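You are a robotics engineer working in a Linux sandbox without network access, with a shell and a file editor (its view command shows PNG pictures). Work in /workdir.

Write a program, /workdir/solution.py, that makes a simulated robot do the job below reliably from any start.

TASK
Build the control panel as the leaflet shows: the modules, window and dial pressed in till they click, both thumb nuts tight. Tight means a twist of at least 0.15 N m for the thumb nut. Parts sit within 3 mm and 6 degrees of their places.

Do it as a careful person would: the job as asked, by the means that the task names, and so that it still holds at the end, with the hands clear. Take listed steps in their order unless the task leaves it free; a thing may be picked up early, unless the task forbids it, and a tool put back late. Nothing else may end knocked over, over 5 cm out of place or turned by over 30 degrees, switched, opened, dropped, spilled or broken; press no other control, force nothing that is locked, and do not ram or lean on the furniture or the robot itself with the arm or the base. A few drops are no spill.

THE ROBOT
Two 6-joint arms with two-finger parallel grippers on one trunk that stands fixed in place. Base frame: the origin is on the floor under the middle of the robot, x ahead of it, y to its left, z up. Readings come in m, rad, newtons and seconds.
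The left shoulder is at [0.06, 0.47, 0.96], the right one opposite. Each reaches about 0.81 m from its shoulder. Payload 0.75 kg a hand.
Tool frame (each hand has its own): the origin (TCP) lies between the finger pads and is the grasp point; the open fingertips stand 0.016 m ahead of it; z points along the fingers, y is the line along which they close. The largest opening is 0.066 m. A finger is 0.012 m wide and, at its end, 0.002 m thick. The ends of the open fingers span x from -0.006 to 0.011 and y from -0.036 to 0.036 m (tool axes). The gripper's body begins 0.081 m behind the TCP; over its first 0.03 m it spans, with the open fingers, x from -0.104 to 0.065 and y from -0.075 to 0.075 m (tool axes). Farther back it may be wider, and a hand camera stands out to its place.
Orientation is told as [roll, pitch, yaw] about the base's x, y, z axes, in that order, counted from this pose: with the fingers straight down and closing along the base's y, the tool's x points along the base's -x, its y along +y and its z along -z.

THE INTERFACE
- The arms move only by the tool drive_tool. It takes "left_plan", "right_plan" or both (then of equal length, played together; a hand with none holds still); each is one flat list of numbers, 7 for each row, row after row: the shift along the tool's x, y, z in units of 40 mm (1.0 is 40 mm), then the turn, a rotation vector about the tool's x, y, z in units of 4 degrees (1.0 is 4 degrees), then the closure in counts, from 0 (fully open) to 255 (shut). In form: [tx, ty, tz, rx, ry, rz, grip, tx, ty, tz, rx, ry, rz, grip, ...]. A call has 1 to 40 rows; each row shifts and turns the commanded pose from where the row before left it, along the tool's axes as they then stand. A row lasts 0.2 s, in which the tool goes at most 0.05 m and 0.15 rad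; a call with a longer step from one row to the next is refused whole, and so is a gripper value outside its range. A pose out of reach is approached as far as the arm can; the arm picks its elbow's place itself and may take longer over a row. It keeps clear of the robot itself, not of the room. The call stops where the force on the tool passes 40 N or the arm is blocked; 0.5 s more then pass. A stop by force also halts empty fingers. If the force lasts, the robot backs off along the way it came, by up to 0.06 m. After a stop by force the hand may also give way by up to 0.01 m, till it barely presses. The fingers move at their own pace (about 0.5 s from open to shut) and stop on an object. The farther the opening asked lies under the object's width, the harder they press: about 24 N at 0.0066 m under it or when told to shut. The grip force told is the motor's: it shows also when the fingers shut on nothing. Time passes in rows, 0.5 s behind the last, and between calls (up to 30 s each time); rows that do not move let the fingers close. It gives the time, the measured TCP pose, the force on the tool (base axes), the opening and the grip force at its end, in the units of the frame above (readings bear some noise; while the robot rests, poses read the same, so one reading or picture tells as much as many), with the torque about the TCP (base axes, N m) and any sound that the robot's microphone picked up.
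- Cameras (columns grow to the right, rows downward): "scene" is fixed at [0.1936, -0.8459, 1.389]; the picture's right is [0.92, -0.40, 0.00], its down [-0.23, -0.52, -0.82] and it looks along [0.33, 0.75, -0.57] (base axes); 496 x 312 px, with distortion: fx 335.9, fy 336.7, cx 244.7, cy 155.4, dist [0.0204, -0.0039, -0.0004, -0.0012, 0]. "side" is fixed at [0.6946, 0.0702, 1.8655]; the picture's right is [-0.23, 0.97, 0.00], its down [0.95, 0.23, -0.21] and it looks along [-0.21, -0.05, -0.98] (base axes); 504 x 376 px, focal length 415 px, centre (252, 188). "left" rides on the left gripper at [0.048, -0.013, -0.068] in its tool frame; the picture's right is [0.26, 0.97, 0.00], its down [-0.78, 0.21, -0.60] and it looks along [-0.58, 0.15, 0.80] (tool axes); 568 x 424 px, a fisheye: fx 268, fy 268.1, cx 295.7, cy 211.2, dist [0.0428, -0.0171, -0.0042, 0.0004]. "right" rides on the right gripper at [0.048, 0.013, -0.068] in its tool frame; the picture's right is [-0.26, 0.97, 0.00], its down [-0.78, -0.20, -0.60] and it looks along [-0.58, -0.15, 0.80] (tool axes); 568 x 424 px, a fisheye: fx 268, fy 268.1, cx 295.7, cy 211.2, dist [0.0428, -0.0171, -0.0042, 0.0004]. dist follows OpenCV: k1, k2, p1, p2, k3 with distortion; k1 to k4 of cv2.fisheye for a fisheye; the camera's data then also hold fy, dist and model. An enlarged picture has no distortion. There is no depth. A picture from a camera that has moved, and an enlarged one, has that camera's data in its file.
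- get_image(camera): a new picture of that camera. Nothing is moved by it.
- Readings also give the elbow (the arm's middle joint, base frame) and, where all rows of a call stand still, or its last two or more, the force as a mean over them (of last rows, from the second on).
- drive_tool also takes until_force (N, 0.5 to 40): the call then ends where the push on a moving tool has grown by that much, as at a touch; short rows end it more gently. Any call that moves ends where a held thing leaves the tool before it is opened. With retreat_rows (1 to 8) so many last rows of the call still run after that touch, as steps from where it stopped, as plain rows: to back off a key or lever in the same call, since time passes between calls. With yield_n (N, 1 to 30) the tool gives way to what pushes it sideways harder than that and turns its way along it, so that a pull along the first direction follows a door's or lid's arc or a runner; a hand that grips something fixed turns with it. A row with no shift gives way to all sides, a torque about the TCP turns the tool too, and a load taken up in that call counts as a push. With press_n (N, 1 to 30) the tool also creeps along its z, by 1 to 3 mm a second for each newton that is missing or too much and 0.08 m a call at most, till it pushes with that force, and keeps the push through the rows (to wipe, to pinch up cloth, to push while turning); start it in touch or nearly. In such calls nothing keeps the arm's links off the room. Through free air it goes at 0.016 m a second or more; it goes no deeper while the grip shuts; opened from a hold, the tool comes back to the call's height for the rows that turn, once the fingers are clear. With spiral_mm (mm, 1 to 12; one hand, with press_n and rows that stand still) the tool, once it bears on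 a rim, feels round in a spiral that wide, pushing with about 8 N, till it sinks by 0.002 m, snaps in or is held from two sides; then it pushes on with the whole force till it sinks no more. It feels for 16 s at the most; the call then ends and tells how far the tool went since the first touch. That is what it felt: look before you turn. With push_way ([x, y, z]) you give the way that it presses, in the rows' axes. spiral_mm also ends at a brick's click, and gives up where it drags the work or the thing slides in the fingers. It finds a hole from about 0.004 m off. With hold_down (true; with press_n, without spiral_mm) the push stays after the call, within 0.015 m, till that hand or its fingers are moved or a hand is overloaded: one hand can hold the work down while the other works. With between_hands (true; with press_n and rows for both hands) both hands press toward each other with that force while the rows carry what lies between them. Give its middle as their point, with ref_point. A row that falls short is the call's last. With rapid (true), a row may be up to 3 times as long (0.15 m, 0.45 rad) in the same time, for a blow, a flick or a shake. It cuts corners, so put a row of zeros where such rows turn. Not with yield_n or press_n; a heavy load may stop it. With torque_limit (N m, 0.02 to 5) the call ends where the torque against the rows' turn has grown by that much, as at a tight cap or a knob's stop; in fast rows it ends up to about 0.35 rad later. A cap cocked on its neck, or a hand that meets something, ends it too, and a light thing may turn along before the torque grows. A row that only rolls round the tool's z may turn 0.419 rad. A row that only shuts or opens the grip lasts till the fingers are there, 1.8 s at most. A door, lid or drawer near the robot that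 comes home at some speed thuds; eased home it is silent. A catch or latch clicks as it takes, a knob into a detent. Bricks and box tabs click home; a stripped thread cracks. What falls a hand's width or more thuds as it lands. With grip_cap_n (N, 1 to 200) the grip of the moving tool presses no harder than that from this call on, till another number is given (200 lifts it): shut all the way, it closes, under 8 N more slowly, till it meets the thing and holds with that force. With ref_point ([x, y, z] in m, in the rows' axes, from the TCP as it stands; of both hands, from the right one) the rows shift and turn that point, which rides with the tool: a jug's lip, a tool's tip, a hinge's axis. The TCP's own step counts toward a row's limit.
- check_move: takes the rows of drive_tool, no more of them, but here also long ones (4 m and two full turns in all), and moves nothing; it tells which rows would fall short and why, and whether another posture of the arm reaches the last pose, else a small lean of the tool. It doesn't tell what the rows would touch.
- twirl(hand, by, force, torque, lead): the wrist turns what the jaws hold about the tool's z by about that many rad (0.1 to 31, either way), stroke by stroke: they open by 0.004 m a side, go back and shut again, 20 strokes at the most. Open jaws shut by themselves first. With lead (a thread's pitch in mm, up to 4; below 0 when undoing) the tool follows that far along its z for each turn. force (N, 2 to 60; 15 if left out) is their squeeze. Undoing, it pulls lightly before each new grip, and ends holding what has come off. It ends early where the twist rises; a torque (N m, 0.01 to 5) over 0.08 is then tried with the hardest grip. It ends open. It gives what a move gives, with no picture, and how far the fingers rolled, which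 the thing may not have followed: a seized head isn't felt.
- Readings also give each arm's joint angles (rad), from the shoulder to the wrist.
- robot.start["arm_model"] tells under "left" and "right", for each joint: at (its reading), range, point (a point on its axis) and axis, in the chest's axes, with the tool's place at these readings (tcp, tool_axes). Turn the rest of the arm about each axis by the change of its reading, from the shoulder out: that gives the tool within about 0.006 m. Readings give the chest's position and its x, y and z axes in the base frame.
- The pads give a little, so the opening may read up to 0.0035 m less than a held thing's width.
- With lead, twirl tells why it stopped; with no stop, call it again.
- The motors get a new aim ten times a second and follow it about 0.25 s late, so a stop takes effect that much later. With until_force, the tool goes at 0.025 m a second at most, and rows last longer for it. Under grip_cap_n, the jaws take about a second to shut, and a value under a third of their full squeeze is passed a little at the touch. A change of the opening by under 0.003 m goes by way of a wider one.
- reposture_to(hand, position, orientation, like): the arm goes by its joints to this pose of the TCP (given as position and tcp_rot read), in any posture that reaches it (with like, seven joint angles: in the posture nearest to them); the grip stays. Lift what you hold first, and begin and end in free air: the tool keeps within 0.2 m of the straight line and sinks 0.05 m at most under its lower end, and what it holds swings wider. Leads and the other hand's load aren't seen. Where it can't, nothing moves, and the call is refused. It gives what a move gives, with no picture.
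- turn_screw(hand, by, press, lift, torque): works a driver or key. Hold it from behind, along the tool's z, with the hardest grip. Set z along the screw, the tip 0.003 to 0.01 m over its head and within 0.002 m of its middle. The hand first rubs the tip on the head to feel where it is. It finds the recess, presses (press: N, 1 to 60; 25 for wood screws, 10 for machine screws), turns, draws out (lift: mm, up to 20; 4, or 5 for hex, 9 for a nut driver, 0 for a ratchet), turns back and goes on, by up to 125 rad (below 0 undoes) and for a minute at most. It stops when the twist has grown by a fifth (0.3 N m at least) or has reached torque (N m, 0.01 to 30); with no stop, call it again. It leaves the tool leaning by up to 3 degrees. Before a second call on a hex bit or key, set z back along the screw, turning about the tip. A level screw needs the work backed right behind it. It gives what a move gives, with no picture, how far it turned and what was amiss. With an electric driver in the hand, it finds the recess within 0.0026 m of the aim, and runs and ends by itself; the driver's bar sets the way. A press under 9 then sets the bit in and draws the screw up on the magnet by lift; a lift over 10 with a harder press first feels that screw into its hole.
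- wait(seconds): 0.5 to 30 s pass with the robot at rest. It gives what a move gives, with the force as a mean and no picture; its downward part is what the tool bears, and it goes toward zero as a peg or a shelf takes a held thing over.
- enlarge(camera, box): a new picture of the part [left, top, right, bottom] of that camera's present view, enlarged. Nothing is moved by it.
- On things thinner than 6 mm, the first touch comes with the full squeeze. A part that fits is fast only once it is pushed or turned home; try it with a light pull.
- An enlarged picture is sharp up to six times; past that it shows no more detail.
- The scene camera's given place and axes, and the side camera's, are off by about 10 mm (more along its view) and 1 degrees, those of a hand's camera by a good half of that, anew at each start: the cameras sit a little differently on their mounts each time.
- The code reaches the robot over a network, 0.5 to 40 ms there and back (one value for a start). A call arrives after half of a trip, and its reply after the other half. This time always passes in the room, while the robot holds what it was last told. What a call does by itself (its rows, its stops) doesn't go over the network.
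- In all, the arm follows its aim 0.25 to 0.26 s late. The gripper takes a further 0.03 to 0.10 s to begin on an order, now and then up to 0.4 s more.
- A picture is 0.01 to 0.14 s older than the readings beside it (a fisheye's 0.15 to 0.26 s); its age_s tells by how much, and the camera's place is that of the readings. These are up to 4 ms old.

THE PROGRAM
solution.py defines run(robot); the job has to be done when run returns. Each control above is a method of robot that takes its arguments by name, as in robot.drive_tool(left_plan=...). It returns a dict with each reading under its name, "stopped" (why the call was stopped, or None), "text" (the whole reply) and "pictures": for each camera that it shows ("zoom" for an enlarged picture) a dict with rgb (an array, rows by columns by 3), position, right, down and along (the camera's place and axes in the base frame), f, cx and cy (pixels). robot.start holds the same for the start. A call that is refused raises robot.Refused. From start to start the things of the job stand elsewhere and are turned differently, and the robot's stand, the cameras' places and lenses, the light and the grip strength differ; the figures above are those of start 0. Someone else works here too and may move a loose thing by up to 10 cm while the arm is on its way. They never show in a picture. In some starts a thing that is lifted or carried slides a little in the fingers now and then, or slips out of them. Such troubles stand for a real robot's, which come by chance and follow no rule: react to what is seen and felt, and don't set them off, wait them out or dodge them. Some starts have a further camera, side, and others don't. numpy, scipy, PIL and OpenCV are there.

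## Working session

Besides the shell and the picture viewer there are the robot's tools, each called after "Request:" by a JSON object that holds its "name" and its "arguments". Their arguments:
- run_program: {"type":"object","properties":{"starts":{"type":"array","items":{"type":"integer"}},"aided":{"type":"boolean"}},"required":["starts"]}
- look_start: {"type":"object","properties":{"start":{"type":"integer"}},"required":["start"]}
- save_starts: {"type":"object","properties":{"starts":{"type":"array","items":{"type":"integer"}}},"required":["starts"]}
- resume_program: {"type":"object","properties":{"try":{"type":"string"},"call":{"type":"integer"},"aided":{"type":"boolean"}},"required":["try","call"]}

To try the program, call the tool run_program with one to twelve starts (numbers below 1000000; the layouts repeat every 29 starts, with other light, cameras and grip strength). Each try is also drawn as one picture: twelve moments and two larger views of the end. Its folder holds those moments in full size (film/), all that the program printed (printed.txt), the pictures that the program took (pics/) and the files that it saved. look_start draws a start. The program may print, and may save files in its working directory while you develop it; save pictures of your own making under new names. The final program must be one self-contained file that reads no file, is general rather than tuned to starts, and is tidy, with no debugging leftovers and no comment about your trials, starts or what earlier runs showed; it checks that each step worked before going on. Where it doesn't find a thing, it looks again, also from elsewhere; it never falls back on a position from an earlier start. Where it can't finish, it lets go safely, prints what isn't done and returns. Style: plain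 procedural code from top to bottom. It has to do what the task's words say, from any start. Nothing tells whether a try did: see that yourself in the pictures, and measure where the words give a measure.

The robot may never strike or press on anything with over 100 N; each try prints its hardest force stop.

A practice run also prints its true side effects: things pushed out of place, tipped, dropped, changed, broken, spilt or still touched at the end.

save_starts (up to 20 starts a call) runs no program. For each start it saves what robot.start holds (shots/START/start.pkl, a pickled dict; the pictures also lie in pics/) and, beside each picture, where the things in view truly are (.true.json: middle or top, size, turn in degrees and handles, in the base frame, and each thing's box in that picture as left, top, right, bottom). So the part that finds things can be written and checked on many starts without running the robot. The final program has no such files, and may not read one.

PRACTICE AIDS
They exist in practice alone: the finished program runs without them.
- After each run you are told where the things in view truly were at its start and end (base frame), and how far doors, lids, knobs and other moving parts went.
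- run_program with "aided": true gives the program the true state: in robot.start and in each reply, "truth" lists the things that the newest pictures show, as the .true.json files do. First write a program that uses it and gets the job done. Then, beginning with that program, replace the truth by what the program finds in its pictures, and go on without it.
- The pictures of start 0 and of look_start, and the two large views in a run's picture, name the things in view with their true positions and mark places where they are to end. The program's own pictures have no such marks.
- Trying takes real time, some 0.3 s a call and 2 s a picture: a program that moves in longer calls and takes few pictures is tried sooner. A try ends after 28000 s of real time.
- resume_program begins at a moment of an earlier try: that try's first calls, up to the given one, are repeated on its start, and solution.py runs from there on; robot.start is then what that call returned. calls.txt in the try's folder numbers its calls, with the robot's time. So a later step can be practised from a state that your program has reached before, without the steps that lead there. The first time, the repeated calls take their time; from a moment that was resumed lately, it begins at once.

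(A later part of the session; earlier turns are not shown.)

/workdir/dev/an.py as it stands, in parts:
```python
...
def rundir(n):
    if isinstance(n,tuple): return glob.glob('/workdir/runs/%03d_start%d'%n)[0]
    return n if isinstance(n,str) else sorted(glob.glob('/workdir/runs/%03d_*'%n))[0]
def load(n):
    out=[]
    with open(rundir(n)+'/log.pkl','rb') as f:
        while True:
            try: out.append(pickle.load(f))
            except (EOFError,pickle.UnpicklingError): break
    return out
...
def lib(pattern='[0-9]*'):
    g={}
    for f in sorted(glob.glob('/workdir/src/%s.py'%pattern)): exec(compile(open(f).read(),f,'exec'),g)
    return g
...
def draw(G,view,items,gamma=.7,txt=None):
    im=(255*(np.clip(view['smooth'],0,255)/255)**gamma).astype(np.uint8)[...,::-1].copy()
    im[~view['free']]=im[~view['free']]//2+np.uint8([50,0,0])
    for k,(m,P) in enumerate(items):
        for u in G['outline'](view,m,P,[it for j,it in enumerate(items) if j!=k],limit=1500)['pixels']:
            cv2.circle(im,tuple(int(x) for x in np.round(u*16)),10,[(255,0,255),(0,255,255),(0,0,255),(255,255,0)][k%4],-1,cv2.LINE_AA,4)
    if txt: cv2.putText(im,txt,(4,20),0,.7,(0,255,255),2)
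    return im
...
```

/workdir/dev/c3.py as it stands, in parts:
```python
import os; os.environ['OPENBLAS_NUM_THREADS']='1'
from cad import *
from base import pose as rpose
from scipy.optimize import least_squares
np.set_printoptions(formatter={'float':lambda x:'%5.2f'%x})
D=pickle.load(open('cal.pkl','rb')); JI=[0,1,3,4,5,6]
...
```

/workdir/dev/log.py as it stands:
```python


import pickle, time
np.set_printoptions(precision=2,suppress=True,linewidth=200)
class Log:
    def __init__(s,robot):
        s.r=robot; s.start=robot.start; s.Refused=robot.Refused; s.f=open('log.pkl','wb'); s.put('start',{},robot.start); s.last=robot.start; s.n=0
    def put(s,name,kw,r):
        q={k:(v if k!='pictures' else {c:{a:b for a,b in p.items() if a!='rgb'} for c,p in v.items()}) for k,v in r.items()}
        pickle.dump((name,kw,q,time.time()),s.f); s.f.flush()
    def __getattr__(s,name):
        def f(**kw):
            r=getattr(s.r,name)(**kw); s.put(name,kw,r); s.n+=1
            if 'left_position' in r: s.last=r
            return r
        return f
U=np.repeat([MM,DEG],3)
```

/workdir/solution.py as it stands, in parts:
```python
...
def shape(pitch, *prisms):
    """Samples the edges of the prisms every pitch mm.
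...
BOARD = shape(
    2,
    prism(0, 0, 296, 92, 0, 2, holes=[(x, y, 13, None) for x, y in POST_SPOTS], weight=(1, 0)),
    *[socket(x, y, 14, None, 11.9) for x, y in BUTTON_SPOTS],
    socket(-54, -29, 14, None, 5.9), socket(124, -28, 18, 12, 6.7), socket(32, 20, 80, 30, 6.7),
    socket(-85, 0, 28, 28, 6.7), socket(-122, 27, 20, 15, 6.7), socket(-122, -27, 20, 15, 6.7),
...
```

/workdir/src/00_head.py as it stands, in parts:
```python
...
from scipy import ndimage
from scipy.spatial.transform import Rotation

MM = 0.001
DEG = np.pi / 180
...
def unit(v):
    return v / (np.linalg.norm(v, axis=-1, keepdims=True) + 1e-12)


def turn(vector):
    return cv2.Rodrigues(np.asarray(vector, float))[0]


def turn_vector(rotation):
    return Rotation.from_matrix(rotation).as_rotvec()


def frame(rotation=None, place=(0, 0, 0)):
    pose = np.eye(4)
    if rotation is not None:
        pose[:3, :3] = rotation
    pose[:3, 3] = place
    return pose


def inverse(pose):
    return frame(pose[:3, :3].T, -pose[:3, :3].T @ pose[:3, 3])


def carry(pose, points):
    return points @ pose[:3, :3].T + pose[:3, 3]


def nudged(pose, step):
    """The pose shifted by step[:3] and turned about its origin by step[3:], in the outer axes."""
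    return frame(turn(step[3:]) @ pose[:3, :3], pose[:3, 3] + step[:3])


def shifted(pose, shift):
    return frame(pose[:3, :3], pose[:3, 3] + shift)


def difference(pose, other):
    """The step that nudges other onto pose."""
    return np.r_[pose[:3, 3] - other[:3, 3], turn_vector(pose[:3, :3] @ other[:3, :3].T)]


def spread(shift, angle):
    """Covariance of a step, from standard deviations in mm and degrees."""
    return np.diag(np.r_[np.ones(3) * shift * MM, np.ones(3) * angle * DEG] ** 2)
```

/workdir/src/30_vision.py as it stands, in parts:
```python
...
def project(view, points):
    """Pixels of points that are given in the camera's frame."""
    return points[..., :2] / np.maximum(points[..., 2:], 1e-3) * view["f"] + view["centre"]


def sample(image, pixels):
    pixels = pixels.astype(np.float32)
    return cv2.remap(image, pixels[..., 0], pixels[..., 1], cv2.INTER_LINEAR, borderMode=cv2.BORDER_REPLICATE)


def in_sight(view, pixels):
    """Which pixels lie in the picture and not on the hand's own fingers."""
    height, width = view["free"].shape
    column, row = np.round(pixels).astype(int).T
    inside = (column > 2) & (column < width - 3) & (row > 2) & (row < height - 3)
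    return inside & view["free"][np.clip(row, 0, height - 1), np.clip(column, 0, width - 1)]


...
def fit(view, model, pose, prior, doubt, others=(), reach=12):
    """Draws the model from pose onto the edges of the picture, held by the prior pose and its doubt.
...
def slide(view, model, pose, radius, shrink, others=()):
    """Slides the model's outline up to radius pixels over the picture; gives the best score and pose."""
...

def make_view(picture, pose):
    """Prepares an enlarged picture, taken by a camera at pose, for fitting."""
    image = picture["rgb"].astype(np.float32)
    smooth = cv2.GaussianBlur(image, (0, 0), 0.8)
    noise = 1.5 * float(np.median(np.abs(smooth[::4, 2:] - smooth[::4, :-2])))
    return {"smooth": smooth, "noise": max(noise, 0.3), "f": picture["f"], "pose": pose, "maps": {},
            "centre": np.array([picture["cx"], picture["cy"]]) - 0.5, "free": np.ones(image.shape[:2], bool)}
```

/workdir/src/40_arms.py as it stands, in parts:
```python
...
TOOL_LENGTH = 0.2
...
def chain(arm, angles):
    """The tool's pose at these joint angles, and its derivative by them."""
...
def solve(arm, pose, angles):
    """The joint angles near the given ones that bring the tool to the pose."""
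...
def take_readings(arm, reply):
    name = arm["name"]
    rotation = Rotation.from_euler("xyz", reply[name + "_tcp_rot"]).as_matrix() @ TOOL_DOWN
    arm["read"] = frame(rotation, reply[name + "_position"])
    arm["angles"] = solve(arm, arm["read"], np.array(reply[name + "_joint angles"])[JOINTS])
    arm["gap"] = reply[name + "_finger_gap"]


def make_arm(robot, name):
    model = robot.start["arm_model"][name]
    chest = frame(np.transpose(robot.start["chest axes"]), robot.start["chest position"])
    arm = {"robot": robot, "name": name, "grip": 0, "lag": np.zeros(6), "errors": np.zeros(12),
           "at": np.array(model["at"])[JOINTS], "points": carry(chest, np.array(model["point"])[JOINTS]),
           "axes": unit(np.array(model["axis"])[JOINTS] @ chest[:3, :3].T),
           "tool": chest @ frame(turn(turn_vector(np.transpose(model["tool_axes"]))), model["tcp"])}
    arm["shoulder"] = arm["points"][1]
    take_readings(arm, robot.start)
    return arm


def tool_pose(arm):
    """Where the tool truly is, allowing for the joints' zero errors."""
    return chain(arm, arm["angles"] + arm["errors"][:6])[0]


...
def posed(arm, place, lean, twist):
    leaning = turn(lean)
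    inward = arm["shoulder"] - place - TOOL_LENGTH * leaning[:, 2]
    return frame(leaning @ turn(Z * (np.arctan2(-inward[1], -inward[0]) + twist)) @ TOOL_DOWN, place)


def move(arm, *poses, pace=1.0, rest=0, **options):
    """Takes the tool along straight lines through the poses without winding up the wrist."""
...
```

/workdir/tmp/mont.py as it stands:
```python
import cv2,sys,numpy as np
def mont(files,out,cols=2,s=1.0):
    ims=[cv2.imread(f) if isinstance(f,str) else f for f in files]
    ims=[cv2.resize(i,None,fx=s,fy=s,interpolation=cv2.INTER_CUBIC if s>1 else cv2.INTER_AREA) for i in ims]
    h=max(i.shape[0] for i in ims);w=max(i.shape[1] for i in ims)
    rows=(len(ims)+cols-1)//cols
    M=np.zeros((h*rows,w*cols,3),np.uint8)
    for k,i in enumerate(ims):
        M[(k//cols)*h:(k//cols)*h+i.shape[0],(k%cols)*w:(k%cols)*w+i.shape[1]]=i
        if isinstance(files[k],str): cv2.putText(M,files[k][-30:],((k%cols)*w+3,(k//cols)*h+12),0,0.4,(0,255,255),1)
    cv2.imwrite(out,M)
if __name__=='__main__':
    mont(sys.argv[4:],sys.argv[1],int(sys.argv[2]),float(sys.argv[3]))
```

View /workdir/tmp/a.png

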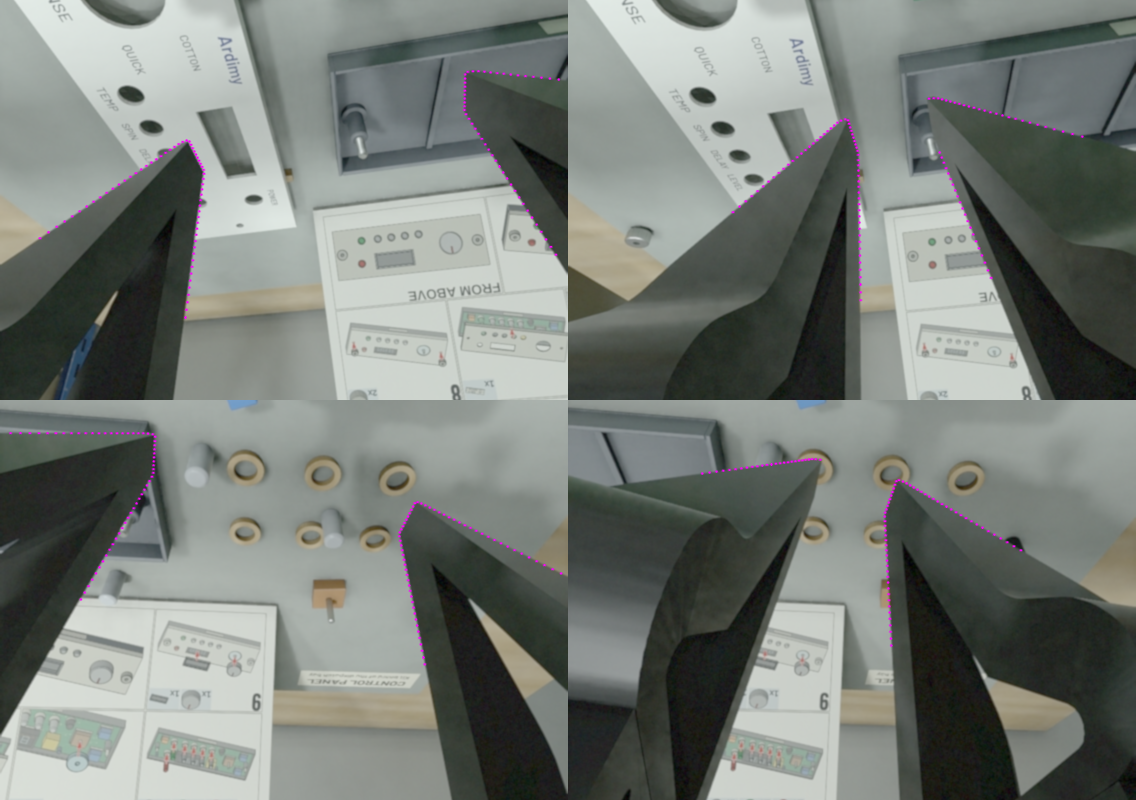

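```bash
cd /workdir
cat > src/50_looking.py <<'E'


# ---------------------------------------------------------------- looking with the hands

REACH = 0.585
# Corners of a finger in the tool's frame, y counted from its pad: at its tip, then farther back.
FINGER = np.array([[-1.06, 0, 14.85], [9.0, 0, 14.85], [8.8, 2.1, 14.85], [-1.06, 2.1, 14.85],
                   [-13.5, 3.4, -20], [16, 3.4, -20], [15.7, 17.6, -20], [-13.5, 17.6, -20]]) * MM
KNUCKLE = np.array([[-13.5, 3.4, -20], [16, 3.4, -20], [19, 14, -26], [19, 45, -26], [27, 45, -42],
                    [27, 12, -42], [-26, 7, -55], [22, 7, -55], [-20, 45, -55]]) * MM


def on_finger(points, side, gap):
    return (points + gap / 2 * Y) * [1, side, 1]


def finger_shape(gap):
    """The fingers' outline as the hand's own camera sees it."""
    rows = []
    for side in (-1, 1):
        corner = on_finger(FINGER, side, gap)
        for i, j, outward, face, count in ((0, 4, -X, -side * Y, 24), (0, 1, Z, -side * Y, 10), (2, 6, side * Y, X, 24)):
            for point in np.linspace(corner[i], corner[j], 2 * count + 1)[1::2]:
                rows.append([*point, *unit(corner[j] - corner[i]), *outward, *face, 0, -1, 1])
    return {"edges": np.array(rows), "solids": []}


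def picture_pose(picture):
    axes = np.transpose([picture["right"], picture["down"], picture["along"]])
    return frame(turn(turn_vector(axes)), picture["position"])


def camera_mount(arm, errors):
    return nudged(arm["mount"], errors[6:])


def look(arm, points, margin=0.0):
    """An enlarged picture of the points, and of margin metres round them, ready for fitting."""
    lens = arm["robot"].start["pictures"][arm["name"]]
    mount = camera_mount(arm, arm["errors"])
    seen = carry(inverse(tool_pose(arm) @ mount), np.atleast_2d(points))
    angle = np.arctan2(np.linalg.norm(seen[:, :2], axis=1), seen[:, 2])[:, None].clip(0, 1.2)
    radius = lens["f"] * angle * np.polyval([*lens["dist"][::-1], 1], angle ** 2)
    pixels = [lens["cx"], lens["cy"]] + radius * unit(seen[:, :2])
    border = lens["f"] * np.arctan(margin / np.linalg.norm(seen, axis=1, keepdims=True))
    height, width = lens["rgb"].shape[:2]
    low = np.clip((pixels - border).min(0), [50, 0], [width - 110, height - 80])
    high = np.clip((pixels + border).max(0), low + 80, [width - 30, height])
    picture = arm["robot"].enlarge(camera=arm["name"], box=[float(v) for v in (*low, *high)])["pictures"]["zoom"]
    aim = arm["angles"] + arm["lag"]
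    arm["angles"] = solve(arm, picture_pose(picture) @ inverse(arm["mount"]), arm["angles"])
    arm["lag"] = aim - arm["angles"]
    view = make_view(picture, tool_pose(arm) @ mount)
    covered = np.zeros(view["free"].shape, np.uint8)
    for side in (-1, 1):
        for piece in (FINGER, KNUCKLE):
            corners = project(view, carry(inverse(mount), on_finger(piece, side, arm["gap"])))
            cv2.fillConvexPoly(covered, cv2.convexHull(corners.clip(-2e4, 2e4).astype(np.int32)), 1)
    view["free"] = cv2.distanceTransform(1 - covered, cv2.DIST_L2, 3) > 2 + 0.006 * view["f"]
    return view


def stretch(arm, poses):
    """How far the wrist lies from the shoulder."""
    return np.linalg.norm(poses[..., :3, 3] - TOOL_LENGTH * poses[..., :3, 2] - arm["shoulder"], axis=-1)


def viewpoint(arm, target, distance, twist=0.0, lean=-12.0, roll=0.0, slant=20.0):
    """A pose in reach from which the camera sees the target, slant degrees off the fingers' direction.

    The tool leans outward by lean degrees, or by more where the target is too far for that.
    """
    eye = camera_mount(arm, arm["errors"])[:3, 3]
    spot = eye + distance * (np.cos(slant * DEG) * Z - np.sin(slant * DEG) * unit(eye * [1, 1, 0]))
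    outward = unit((target - arm["shoulder"]) * [1, 1, 0])
    for lean in np.arange(lean, 60, 2):
        leaning = (lean * np.cross(-Z, outward) + roll * outward) * DEG
        pose = posed(arm, target, leaning, twist * DEG)
        pose = shifted(pose, target - carry(pose, spot))
        if stretch(arm, pose) < REACH - 0.015:
            break
    return pose


def park(arm):
    """Takes the arm up and aside, clear of the other one."""
    pose = tool_pose(arm)
    wrist = carry(pose, -TOOL_LENGTH * Z) - arm["shoulder"]
    raised = unit(wrist * [1, 1, 0]) * min(np.linalg.norm(wrist[:2]), 0.53) + max(wrist[2], 0.13) * Z
    home = posed(arm, arm["shoulder"] + [0.33, 0, 0.02], np.zeros(3), 0.0)
    if np.linalg.norm(difference(home, pose)[:3]) > 0.04:
        move(arm, shifted(pose, raised - wrist), home)


# ---------------------------------------------------------------- calibration

BENCH_GUESS = 0.75
# Views of the board: distance, twist, lean, roll, slant.
CALIBRATION_VIEWS = [(0.24, 0, -10, 0, 20), (0.22, 35, 5, 8, 20), (0.20, 80, -5, 18, 22), (0.21, 135, 22, 0, 18),
                     (0.18, 45, 22, -14, 12), (0.21, -25, -12, -16, 22), (0.20, -85, 12, 0, 20)]


def green_patch(view):
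    """Poses at which the largest green patch of the picture could be the board."""
    red, green, blue = np.log(view["smooth"] + 6).transpose(2, 0, 1)
    patch = (green - red > np.median(green - red) + 0.25) & (green > blue) & view["free"]
    labels, count = ndimage.label(ndimage.binary_closing(ndimage.binary_opening(patch), iterations=4))
    if not count:
        return []
    pixels = np.argwhere(labels == 1 + np.argmax(np.bincount(labels.ravel())[1:]))[:, ::-1]
    middle, sides, angle = cv2.minAreaRect(on_level(view, pixels, BENCH_GUESS + 0.01)[:, :2].astype(np.float32))
    yaw = angle * DEG + (np.pi / 2 if sides[1] > sides[0] else 0)
    eye = view["pose"][:3, 3]
    return [frame(turn(Z * (yaw + half)), eye + scale * ([*middle, BENCH_GUESS + 0.01] - eye))
            for scale in (1, 0.296 / max(*sides, 0.15)) for half in (0, np.pi)]


def calibrate(arms, sightings, board):
    """The joints' zero errors, the cameras' mounting errors and the board's pose that explain the sightings."""
    scale = np.r_[np.tile(np.r_[np.array([2, 1, 1, 3, 3, 3]) * DEG, [6 * MM] * 3, [0.7 * DEG] * 3], len(arms)),
                  [50 * MM] * 3, 2 * DEG, 2 * DEG, 20 * DEG]
    level = frame(turn(Z * yaw_of(board)), board[:3, 3])

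    def misfits(x):
        x = x * scale
        result = []
        for k, angles, seen, weights in sightings:
            errors = x[12 * k:12 * k + 12]
            camera = camera_mount(arms[k], errors)
            if angles is not None:
                camera = inverse(nudged(level, x[-6:])) @ chain(arms[k], angles + errors[:6])[0] @ camera
            misfit = weights @ difference(camera @ seen, np.eye(4))
            result.append(misfit / (1 + misfit @ misfit / 25) ** 0.25)
        return np.r_[np.concatenate(result), x / scale]

    start = np.r_[np.concatenate([arm["errors"] for arm in arms]), difference(board, level)]
    x = least_squares(misfits, start / scale, max_nfev=8).x * scale
    for k, arm in enumerate(arms):
        arm["errors"] = x[12 * k:12 * k + 12]
    return nudged(level, x[-6:])


def sighting(view, found, noise):
    """A fitted pose in the camera's frame, and weights for its misfit in the thing's own axes."""
    axes = np.kron(np.eye(2), found["pose"][:3, :3])
    doubt = np.linalg.inv(axes.T @ found["information"] @ axes + np.eye(6)) + noise
    return inverse(view["pose"]) @ found["pose"], np.linalg.cholesky(np.linalg.inv(doubt)).T


def find_board(arm):
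    for aside in (0.0, 0.2, -0.2):
        target = np.array([0.45, aside, BENCH_GUESS])
        move(arm, viewpoint(arm, target, 0.34, twist=np.sign(arm["shoulder"][1]) * 45), rest=2)
        guesses = green_patch(look(arm, target, 0.4))
        if guesses:
            view = look(arm, carry(guesses[0], BOARD["corners"]), 0.03)
            found = max((seek(view, BOARD, guess, 25, 4) for guess in guesses), key=lambda f: f["share"])
            if found["share"] > 0.55:
                return found["pose"]
    raise RuntimeError("the circuit board isn't found")


def calibrate_arms(arms):
    """Each hand looks at the board and at its own fingers from several sides. Gives the board's pose."""
    sightings = []
    for k, arm in enumerate(arms):
        park(arms[1 - k])
        side = np.sign(arm["shoulder"][1])
        expected = find_board(arm)
        board = board if k else expected
        good = 0
        for n, (distance, twist, lean, roll, slant) in enumerate(CALIBRATION_VIEWS):
            arm["grip"] = 90 * (n % 2)
            target = expected[:3, 3] + side * 0.05 * Y
            move(arm, viewpoint(arm, target, distance, side * twist, lean, side * roll, slant), rest=2)
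            view = look(arm, [target, carry(tool_pose(arm), np.array([-0.06, 0, 0.12]))], 0.12)
            own = dict(view, pose=camera_mount(arm, arm["errors"]), free=np.ones_like(view["free"]), maps={})
            fingers = seek(own, finger_shape(arm["gap"]), np.eye(4), 14 if good < 2 else 3, 0)
            if fingers["share"] > 0.7:
                sightings.append((k, None, *sighting(own, fingers, spread(0.15, 0.1))))
            found = seek(view, BOARD, expected, *((20, 3) if good < 3 else (8, 0)))
            note("calibration", arm["name"], n, fingers["share"], found["share"], difference(found["pose"], expected) / U)
            if found["share"] > 0.55:
                sightings.append((k, arm["angles"], *sighting(view, found, spread(0.5, 0.13))))
                expected = board = calibrate(arms, sightings, board)
                good += 1
        if good < 4:
            raise RuntimeError(f"the {arm['name']} hand doesn't see the circuit board well enough")
    return board
E
python3 - <<'E'
import re
p='src/00_head.py'; s=open(p).read()
s=s.replace("from scipy.spatial","from scipy.optimize import least_squares\nfrom scipy.spatial")
s=s.replace("def spread(","def yaw_of(pose):\n    return np.arctan2(pose[1, 0], pose[0, 0])\n\n\ndef spread(")
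open(p,'w').write(s)
p='src/40_arms.py'; s=open(p).read()
s=s.replace("    take_readings(arm, robot.start)\n    return arm","    take_readings(arm, robot.start)\n    arm[\"mount\"] = inverse(arm[\"read\"]) @ picture_pose(robot.start[\"pictures\"][name])\n    return arm")
open(p,'w').write(s)
p='src/30_vision.py'; s=open(p).read()
s=s.replace("def sample(",'''def on_level(view, pixels, height):
    """Where the rays through the pixels meet the level at that height."""
    rays = np.c_[(pixels - view["centre"]) / view["f"], np.ones(len(pixels))] @ view["pose"][:3, :3].T
    eye = view["pose"][:3, 3]
    return eye + rays * ((height - eye[2]) / np.minimum(rays[:, 2:], -1e-3))


def sample(''')
s=s.replace("def make_view(",'''def seek(view, model, pose, shift, angle, others=()):
    """Fits a large model that may be shift mm from the pose in any direction, and turned by angle degrees."""
    sight = pose[:3, 3] - view["pose"][:3, 3]
    radius = shift * MM * view["f"] / np.linalg.norm(sight)
    guesses = [nudged(pose, np.r_[depth * MM * unit(sight), yaw * DEG * Z])
               for depth in np.linspace(-0.7, 0.7, 2 * (shift // 8) + 1) * shift * (shift >= 8)
               for yaw in np.linspace(-angle, angle, 2 * int(angle / 1.5) + 1)]
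    slid = sorted((slide(view, model, guess, radius, 3, others) for guess in guesses), key=lambda s: -s[0])
    return max((fit(view, model, guess, guess, spread(shift, max(angle, 2)), others) for _, guess in slid[:3]),
               key=lambda found: found["share"])


def make_view(''')
open(p,'w').write(s)
E
cat >> dev/log.py <<'E'
def note(*a): print(*[('%.2f'%x if isinstance(x,(float,np.floating)) else ' '.join(str(np.round(x,1)).split()) if isinstance(x,np.ndarray) else x) for x in a],flush=True)
E
cat > dev/e10.py <<'E'
def run(robot):
    robot=Log(robot); arms=[make_arm(robot,n) for n in ('right','left')]; t=time.process_time()
    board=calibrate_arms(arms)
    for a in arms: note(a['errors'][:6]/DEG,a['errors'][6:]/U)
    note(difference(board,np.eye(4))/U,time.process_time()-t)
    views=[]
    for k in (1,0):
        arm=arms[k]; park(arms[1-k]); side=np.sign(arm['shoulder'][1]); arm['grip']=0
        for y in sorted([y for y in board[1,3]+np.arange(-.45,.5,.18) if y*side>0],key=abs):
            for x in (board[0,3]+.01,board[0,3]+.18):
                target=np.array([x,y,.75]); d=target-arm['shoulder']
                move(arm,viewpoint(arm,target,.29,twist=-np.arctan2(d[1],d[0])/DEG,lean=-5,slant=16),rest=2)
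                v=look(arm,target+.03*np.array([Y,-Y]),.125); views.append((v['smooth'].astype(np.float16),{k:v[k] for k in v if k!='smooth'}))
    pickle.dump(dict(board=board,views=views,errors=[a['errors'] for a in arms]),open('survey.pkl','wb'))
E
cat src/*.py dev/log.py dev/e10.py > solution.py; df -h /workdir | tail -1
```

```text
/dev/vda        252G  1.7G   80G   3% /
```

Request:
{"name": "run_program", "arguments": {"starts": [0,3]}}

```text
start 0: the program ran to its end; ended at 85 s after 61 calls; force stops 0; side effects: none; picture: runs/014_start0/film.png
truly, at the start (base frame, m): panel housing middle [0.563, -0.037, 0.771], turned -90.0 degrees; circuit board middle [0.428, -0.032, 0.767], turned -90.0 degrees; grey push button middle [0.626, 0.17, 0.764], turned -28.0 degrees; grey push button middle [0.544, 0.382, 0.764], turned 131.0 degrees; grey push button middle [0.455, 0.277, 0.764], turned 24.0 degrees; grey push button middle [0.357, -0.049, 0.764], turned 39.0 degrees; green push button middle [0.662, 0.247, 0.764], turned -108.0 degrees; red push button middle [0.516, 0.326, 0.764], turned -27.0 degrees; light ring middle [0.507, 0.437, 0.745], turned -107.0 degrees; fascia middle [0.529, -0.285, 0.764], turned 0.0 degrees; display module middle [0.373, 0.17, 0.758], turned -44.0 degrees; selector switch middle [0.516, 0.201, 0.767], turned -139.0 degrees; relay middle [0.59, 0.329, 0.757], turned -56.0 degrees; relay middle [0.645, 0.345, 0.757], turned 70.0 degrees; coding plug middle [0.554, 0.434, 0.749], turned -11.0 degrees; buzzer middle [0.41, 0.406, 0.756], turned 9.0 degrees
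truly, at the end (base frame, m): panel housing middle [0.563, -0.037, 0.771], turned -90.0 degrees; circuit board middle [0.428, -0.032, 0.767], turned -90.0 degrees; grey push button middle [0.626, 0.17, 0.764], turned -28.0 degrees; grey push button middle [0.544, 0.382, 0.764], turned 131.0 degrees; grey push button middle [0.455, 0.277, 0.764], turned 24.0 degrees; grey push button middle [0.357, -0.049, 0.764], turned 39.0 degrees; green push button middle [0.662, 0.247, 0.764], turned -108.0 degrees; red push button middle [0.516, 0.326, 0.764], turned -27.0 degrees; light ring middle [0.507, 0.437, 0.745], turned -107.0 degrees; fascia middle [0.529, -0.285, 0.764], turned 0.0 degrees; display module middle [0.373, 0.17, 0.758], turned -44.0 degrees; selector switch middle [0.516, 0.201, 0.767], turned -139.0 degrees; relay middle [0.59, 0.329, 0.757], turned -56.0 degrees; relay middle [0.645, 0.345, 0.757], turned 70.0 degrees; coding plug middle [0.554, 0.434, 0.749], turned -11.0 degrees; buzzer middle [0.41, 0.406, 0.756], turned 9.0 degrees
calibration right 0 0.94 0.89 [ 6.8 -0.5 0.8 -1. -0.7 0. ]
calibration right 1 0.88 0.92 [-0.5 0.6 -0.2 1.2 0.3 -0.2]
calibration right 2 0.99 0.88 [ 0.4 1. 1.1 -0. -0. -0.1]
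calibration right 3 0.84 0.92 [-0.2 0.3 0.3 0.1 0.3 0. ]
calibration right 4 0.92 0.90 [-0.3 1. 0.3 0.2 0. 0.2]
calibration right 5 0.87 0.90 [ 0.6 -0.6 0. -0.1 -0.1 -0. ]
calibration right 6 0.88 0.89 [ 0.5 -0.5 0.2 0.1 -0.2 -0.1]
calibration left 0 0.97 0.88 [-0.8 -3.1 -0.3 0. 0.5 -0.3]
calibration left 1 0.93 0.92 [ 0.2 0.4 -0.6 0.1 -0. 0.1]
calibration left 2 0.88 0.92 [ 1.3 -0.3 0.1 -0.1 -0.1 0.1]
calibration left 3 0.86 0.91 [ 1.6 1. 0.4 -0. -0.5 0.1]
calibration left 4 0.96 0.89 [-0.9 -0.7 0.5 -0.1 0.4 -0.1]
calibration left 5 0.97 0.91 [ 0.2 -0.4 0.2 0. -0.3 -0. ]
calibration left 6 0.95 0.90 [-0.3 1.2 -0.2 -0.1 -0.3 0.1]
[-0.2 0.3 -0. -0.1 -2. -5.1] [-0. -4.8 0.3 0.4 -0.2 -0. ]
[-0.3 -0.1 0.1 1.8 -2.7 -0.1] [-3.5 -4.6 -8.8 -0.2 0.1 -0.6]
[434.8 -33.5 756.7 0.1 0.3 -89.6] 6.79

start 3: the program ran to its end; ended at 87 s after 61 calls; force stops 0; side effects: none; picture: runs/014_start3/film.png
truly, at the start (base frame, m): panel housing middle [0.527, 0.202, 0.771], turned -90.0 degrees; circuit board middle [0.392, 0.206, 0.767], turned -90.0 degrees; grey push button middle [0.313, 0.589, 0.764], turned -159.0 degrees; grey push button middle [0.306, 0.548, 0.764], turned -28.0 degrees; grey push button middle [0.31, 0.372, 0.764], turned 176.0 degrees; grey push button middle [0.55, 0.624, 0.764], turned -59.0 degrees; green push button middle [0.606, 0.376, 0.764], turned -121.0 degrees; red push button middle [0.334, 0.509, 0.764], turned -179.0 degrees; light ring middle [0.575, 0.539, 0.754], turned -87.0 degrees; fascia middle [0.494, -0.046, 0.764], turned 0.0 degrees; display module middle [0.429, 0.621, 0.758], turned 82.0 degrees; selector switch middle [0.398, 0.525, 0.767], turned 101.0 degrees; relay middle [0.617, 0.201, 0.757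], turned 49.0 degrees; relay middle [0.545, 0.435, 0.757], turned -136.0 degrees; coding plug middle [0.454, 0.402, 0.757], turned 165.0 degrees; buzzer middle [0.311, 0.416, 0.756], turned 149.0 degrees
truly, at the end (base frame, m): panel housing middle [0.527, 0.202, 0.771], turned -90.0 degrees; circuit board middle [0.392, 0.206, 0.767], turned -90.0 degrees; grey push button middle [0.313, 0.589, 0.764], turned -159.0 degrees; grey push button middle [0.306, 0.548, 0.764], turned -28.0 degrees; grey push button middle [0.31, 0.372, 0.764], turned 176.0 degrees; grey push button middle [0.55, 0.624, 0.764], turned -59.0 degrees; green push button middle [0.606, 0.376, 0.764], turned -121.0 degrees; red push button middle [0.334, 0.509, 0.764], turned -179.0 degrees; light ring middle [0.575, 0.539, 0.754], turned -87.0 degrees; fascia middle [0.494, -0.046, 0.764], turned 0.0 degrees; display module middle [0.429, 0.621, 0.758], turned 82.0 degrees; selector switch middle [0.398, 0.525, 0.767], turned 101.0 degrees; relay middle [0.617, 0.201, 0.757], turned 49.0 degrees; relay middle [0.545, 0.435, 0.757], turned -136.0 degrees; coding plug middle [0.454, 0.402, 0.757], turned 165.0 degrees; buzzer middle [0.311, 0.416, 0.756], turned 149.0 degrees
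calibration right 0 0.95 0.93 [ 5.2 -5.1 -8.1 -1.2 0.3 0.2]
calibration right 1 0.90 0.95 [ 1.6 0.5 -0.3 -0.3 -0.2 -0.3]
calibration right 2 0.97 0.93 [ 0.4 0.5 0.4 -0. 0. -0.1]
calibration right 3 0.94 0.93 [ 0.5 0.3 0.3 0.1 -0. 0. ]
calibration right 4 0.95 0.91 [-0.3 0.7 0.3 0.1 0. 0.1]
calibration right 5 0.92 0.92 [ 0. -0.3 -0.1 0. 0.1 0. ]
calibration right 6 0.97 0.94 [ 0.4 -0.6 -0.6 -0.1 -0.2 0. ]
calibration left 0 0.92 0.94 [ 3.8 -4. 9.2 -1.3 -0.9 1.8]
calibration left 1 0.98 0.94 [ 0.6 1.4 -0.6 0.1 0.3 0.1]
calibration left 2 1.00 0.92 [ 0.1 0.8 -1.5 -0.1 0.4 0.1]
calibration left 3 0.97 0.92 [ 0.8 0.7 0.8 -0.3 -0.1 -0.1]
calibration left 4 0.95 0.90 [-0.3 -0.5 0.7 -0.2 0.4 -0.1]
calibration left 5 0.95 0.94 [-0.5 0.2 0.3 0.3 -0.7 -0. ]
calibration left 6 0.87 0.94 [-1. 0.3 0.1 -0.2 -0.5 -0.1]
[ 0.5 0.1 -0.2 1. -2.8 2.1] [-2.5 0.8 1.9 0.6 -0.2 -0.1]
[ 1. 0. 0.4 -4.4 -0.4 2.2] [-0.5 3.8 1. 0.1 0.5 0. ]
[392.3 212.6 757.1 -0. 0. -88.8] 6.64
```

```bash
cd /workdir/dev; cat > s0.py <<'E'
import os; os.environ['OPENBLAS_NUM_THREADS']='1'
from an import *
G=lib(); globals().update({k:v for k,v in G.items() if k[0]!='_'}); U=G['U']=np.repeat([MM,DEG],3)
def note(*a): print(*[('%.2f'%x if isinstance(x,(float,np.floating)) else ' '.join(str(np.round(x,1)).split()) if isinstance(x,np.ndarray) else x) for x in a],flush=True)
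G['note']=note
def sv(run):
    d=pickle.load(open(rundir(run)+'/survey.pkl','rb')); d['views']=[dict(v,smooth=s.astype(np.float32)) for s,v in d['views']]; return d
def ortho(v,P,x0,x1,y0,y1,res):
    xs,ys=np.meshgrid(np.arange(x0,x1,res),np.arange(y1,y0,-res)); u=project(v,carry(inverse(v['pose'])@P,np.dstack([xs,ys,0*xs])))
    return sample(v['smooth'],u),in_sight(v,u.reshape(-1,2)).reshape(xs.shape),np.linalg.norm(u-np.array(v['free'].shape[::-1])/2,axis=2)
def mosaic(V,P,*a):
    out=None
    for v in V:
        im,ok,d=ortho(v,P,*a); d[~ok]=1e9
        if out is None: out=im*0; best=d*0+1e8
        k=d<best; out[k]=im[k]; best[k]=d[k]
    return (255*(out.clip(0,255)/255)**.75).astype(np.uint8)[...,::-1].copy()
def tru(s):
    T={}
    for f in glob.glob(f'/workdir/shots/{s%29}/pics/*.true.json'):
        d=json.load(open(f)); d=d if isinstance(d,list) else d.get('things',d)
        for t in d: T[t['name'],tuple(t['centre'])]=t
    return list(T.values())
def grid(ims,cols,size,path='/workdir/tmp/a.png'):
    t=[]
    for im in ims:
        s=min(size[0]/im.shape[1],size[1]/im.shape[0]); im=cv2.resize(im,(int(im.shape[1]*s),int(im.shape[0]*s)),interpolation=cv2.INTER_AREA); t.append(np.pad(im,((0,size[1]-im.shape[0]),(0,size[0]-im.shape[1]),(0,0))))
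    t+=[t[0]*0]*(-len(t)%cols); cv2.imwrite(path,np.vstack([np.hstack(t[i:i+cols]) for i in range(0,len(t),cols)]))
E
python3 - <<'E'
from s0 import *
d=sv((14,0)); print([(v['free'].shape,v['f']) for v in d['views']][:3])
P=frame(turn(-Z*90*DEG),[.5675,-.025,.749])
a=mosaic(d['views'],P,-.58,.58,-.3,.28,.001)
grid([draw(G,d['views'][i],[]) for i in (0,3,9)],3,(386,330)); b=cv2.imread('../tmp/a.png')
cv2.imwrite('../tmp/a.png',np.vstack([a[:,:1158],b]))
E
```

```text
[((568, 568), 401.9), ((568, 568), 405.3), ((568, 568), 403.3)]
```

View /workdir/tmp/a.png

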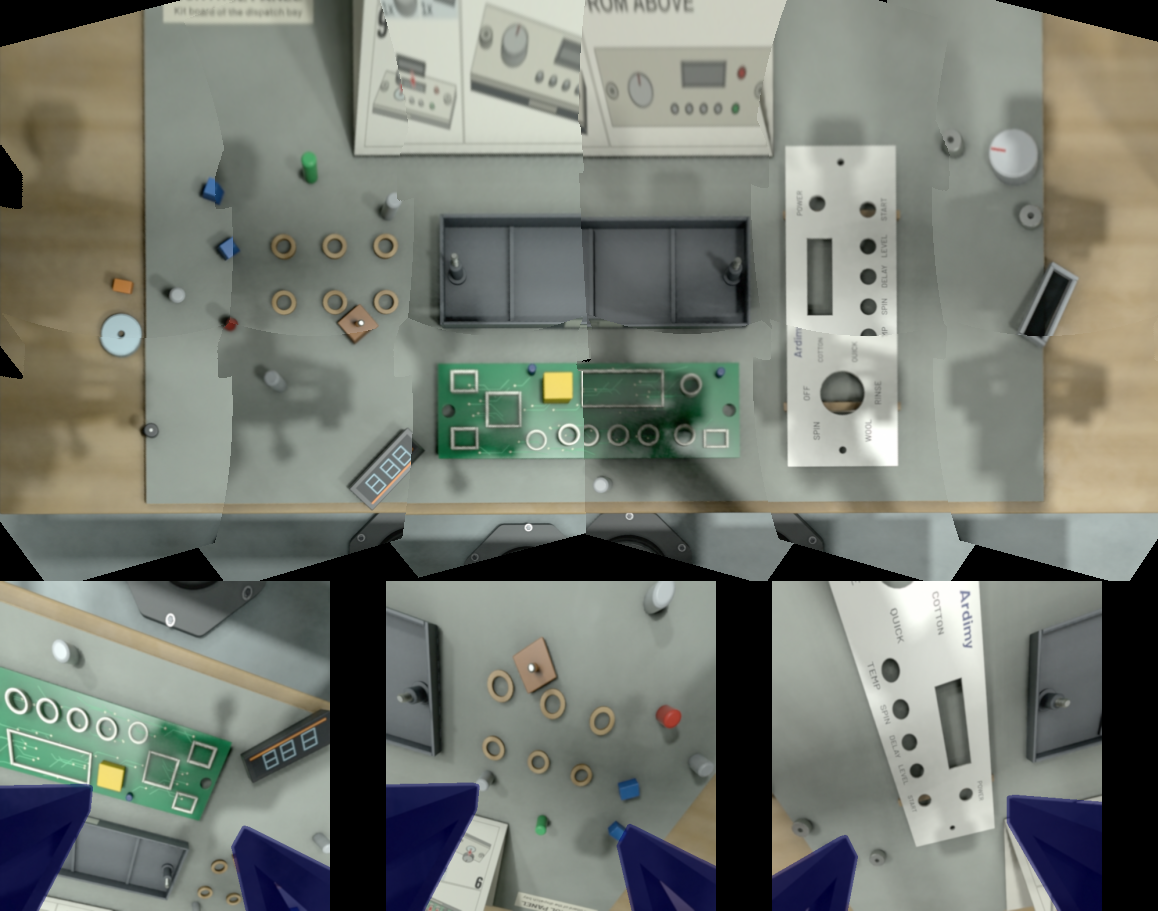

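```bash
cd /workdir; sed -i "s/for x in a\],flush=True)/for x in a],file=open('notes.txt','a'))/" dev/log.py; cat src/*.py dev/log.py dev/e10.py > solution.py
```

```text
(no output)
```

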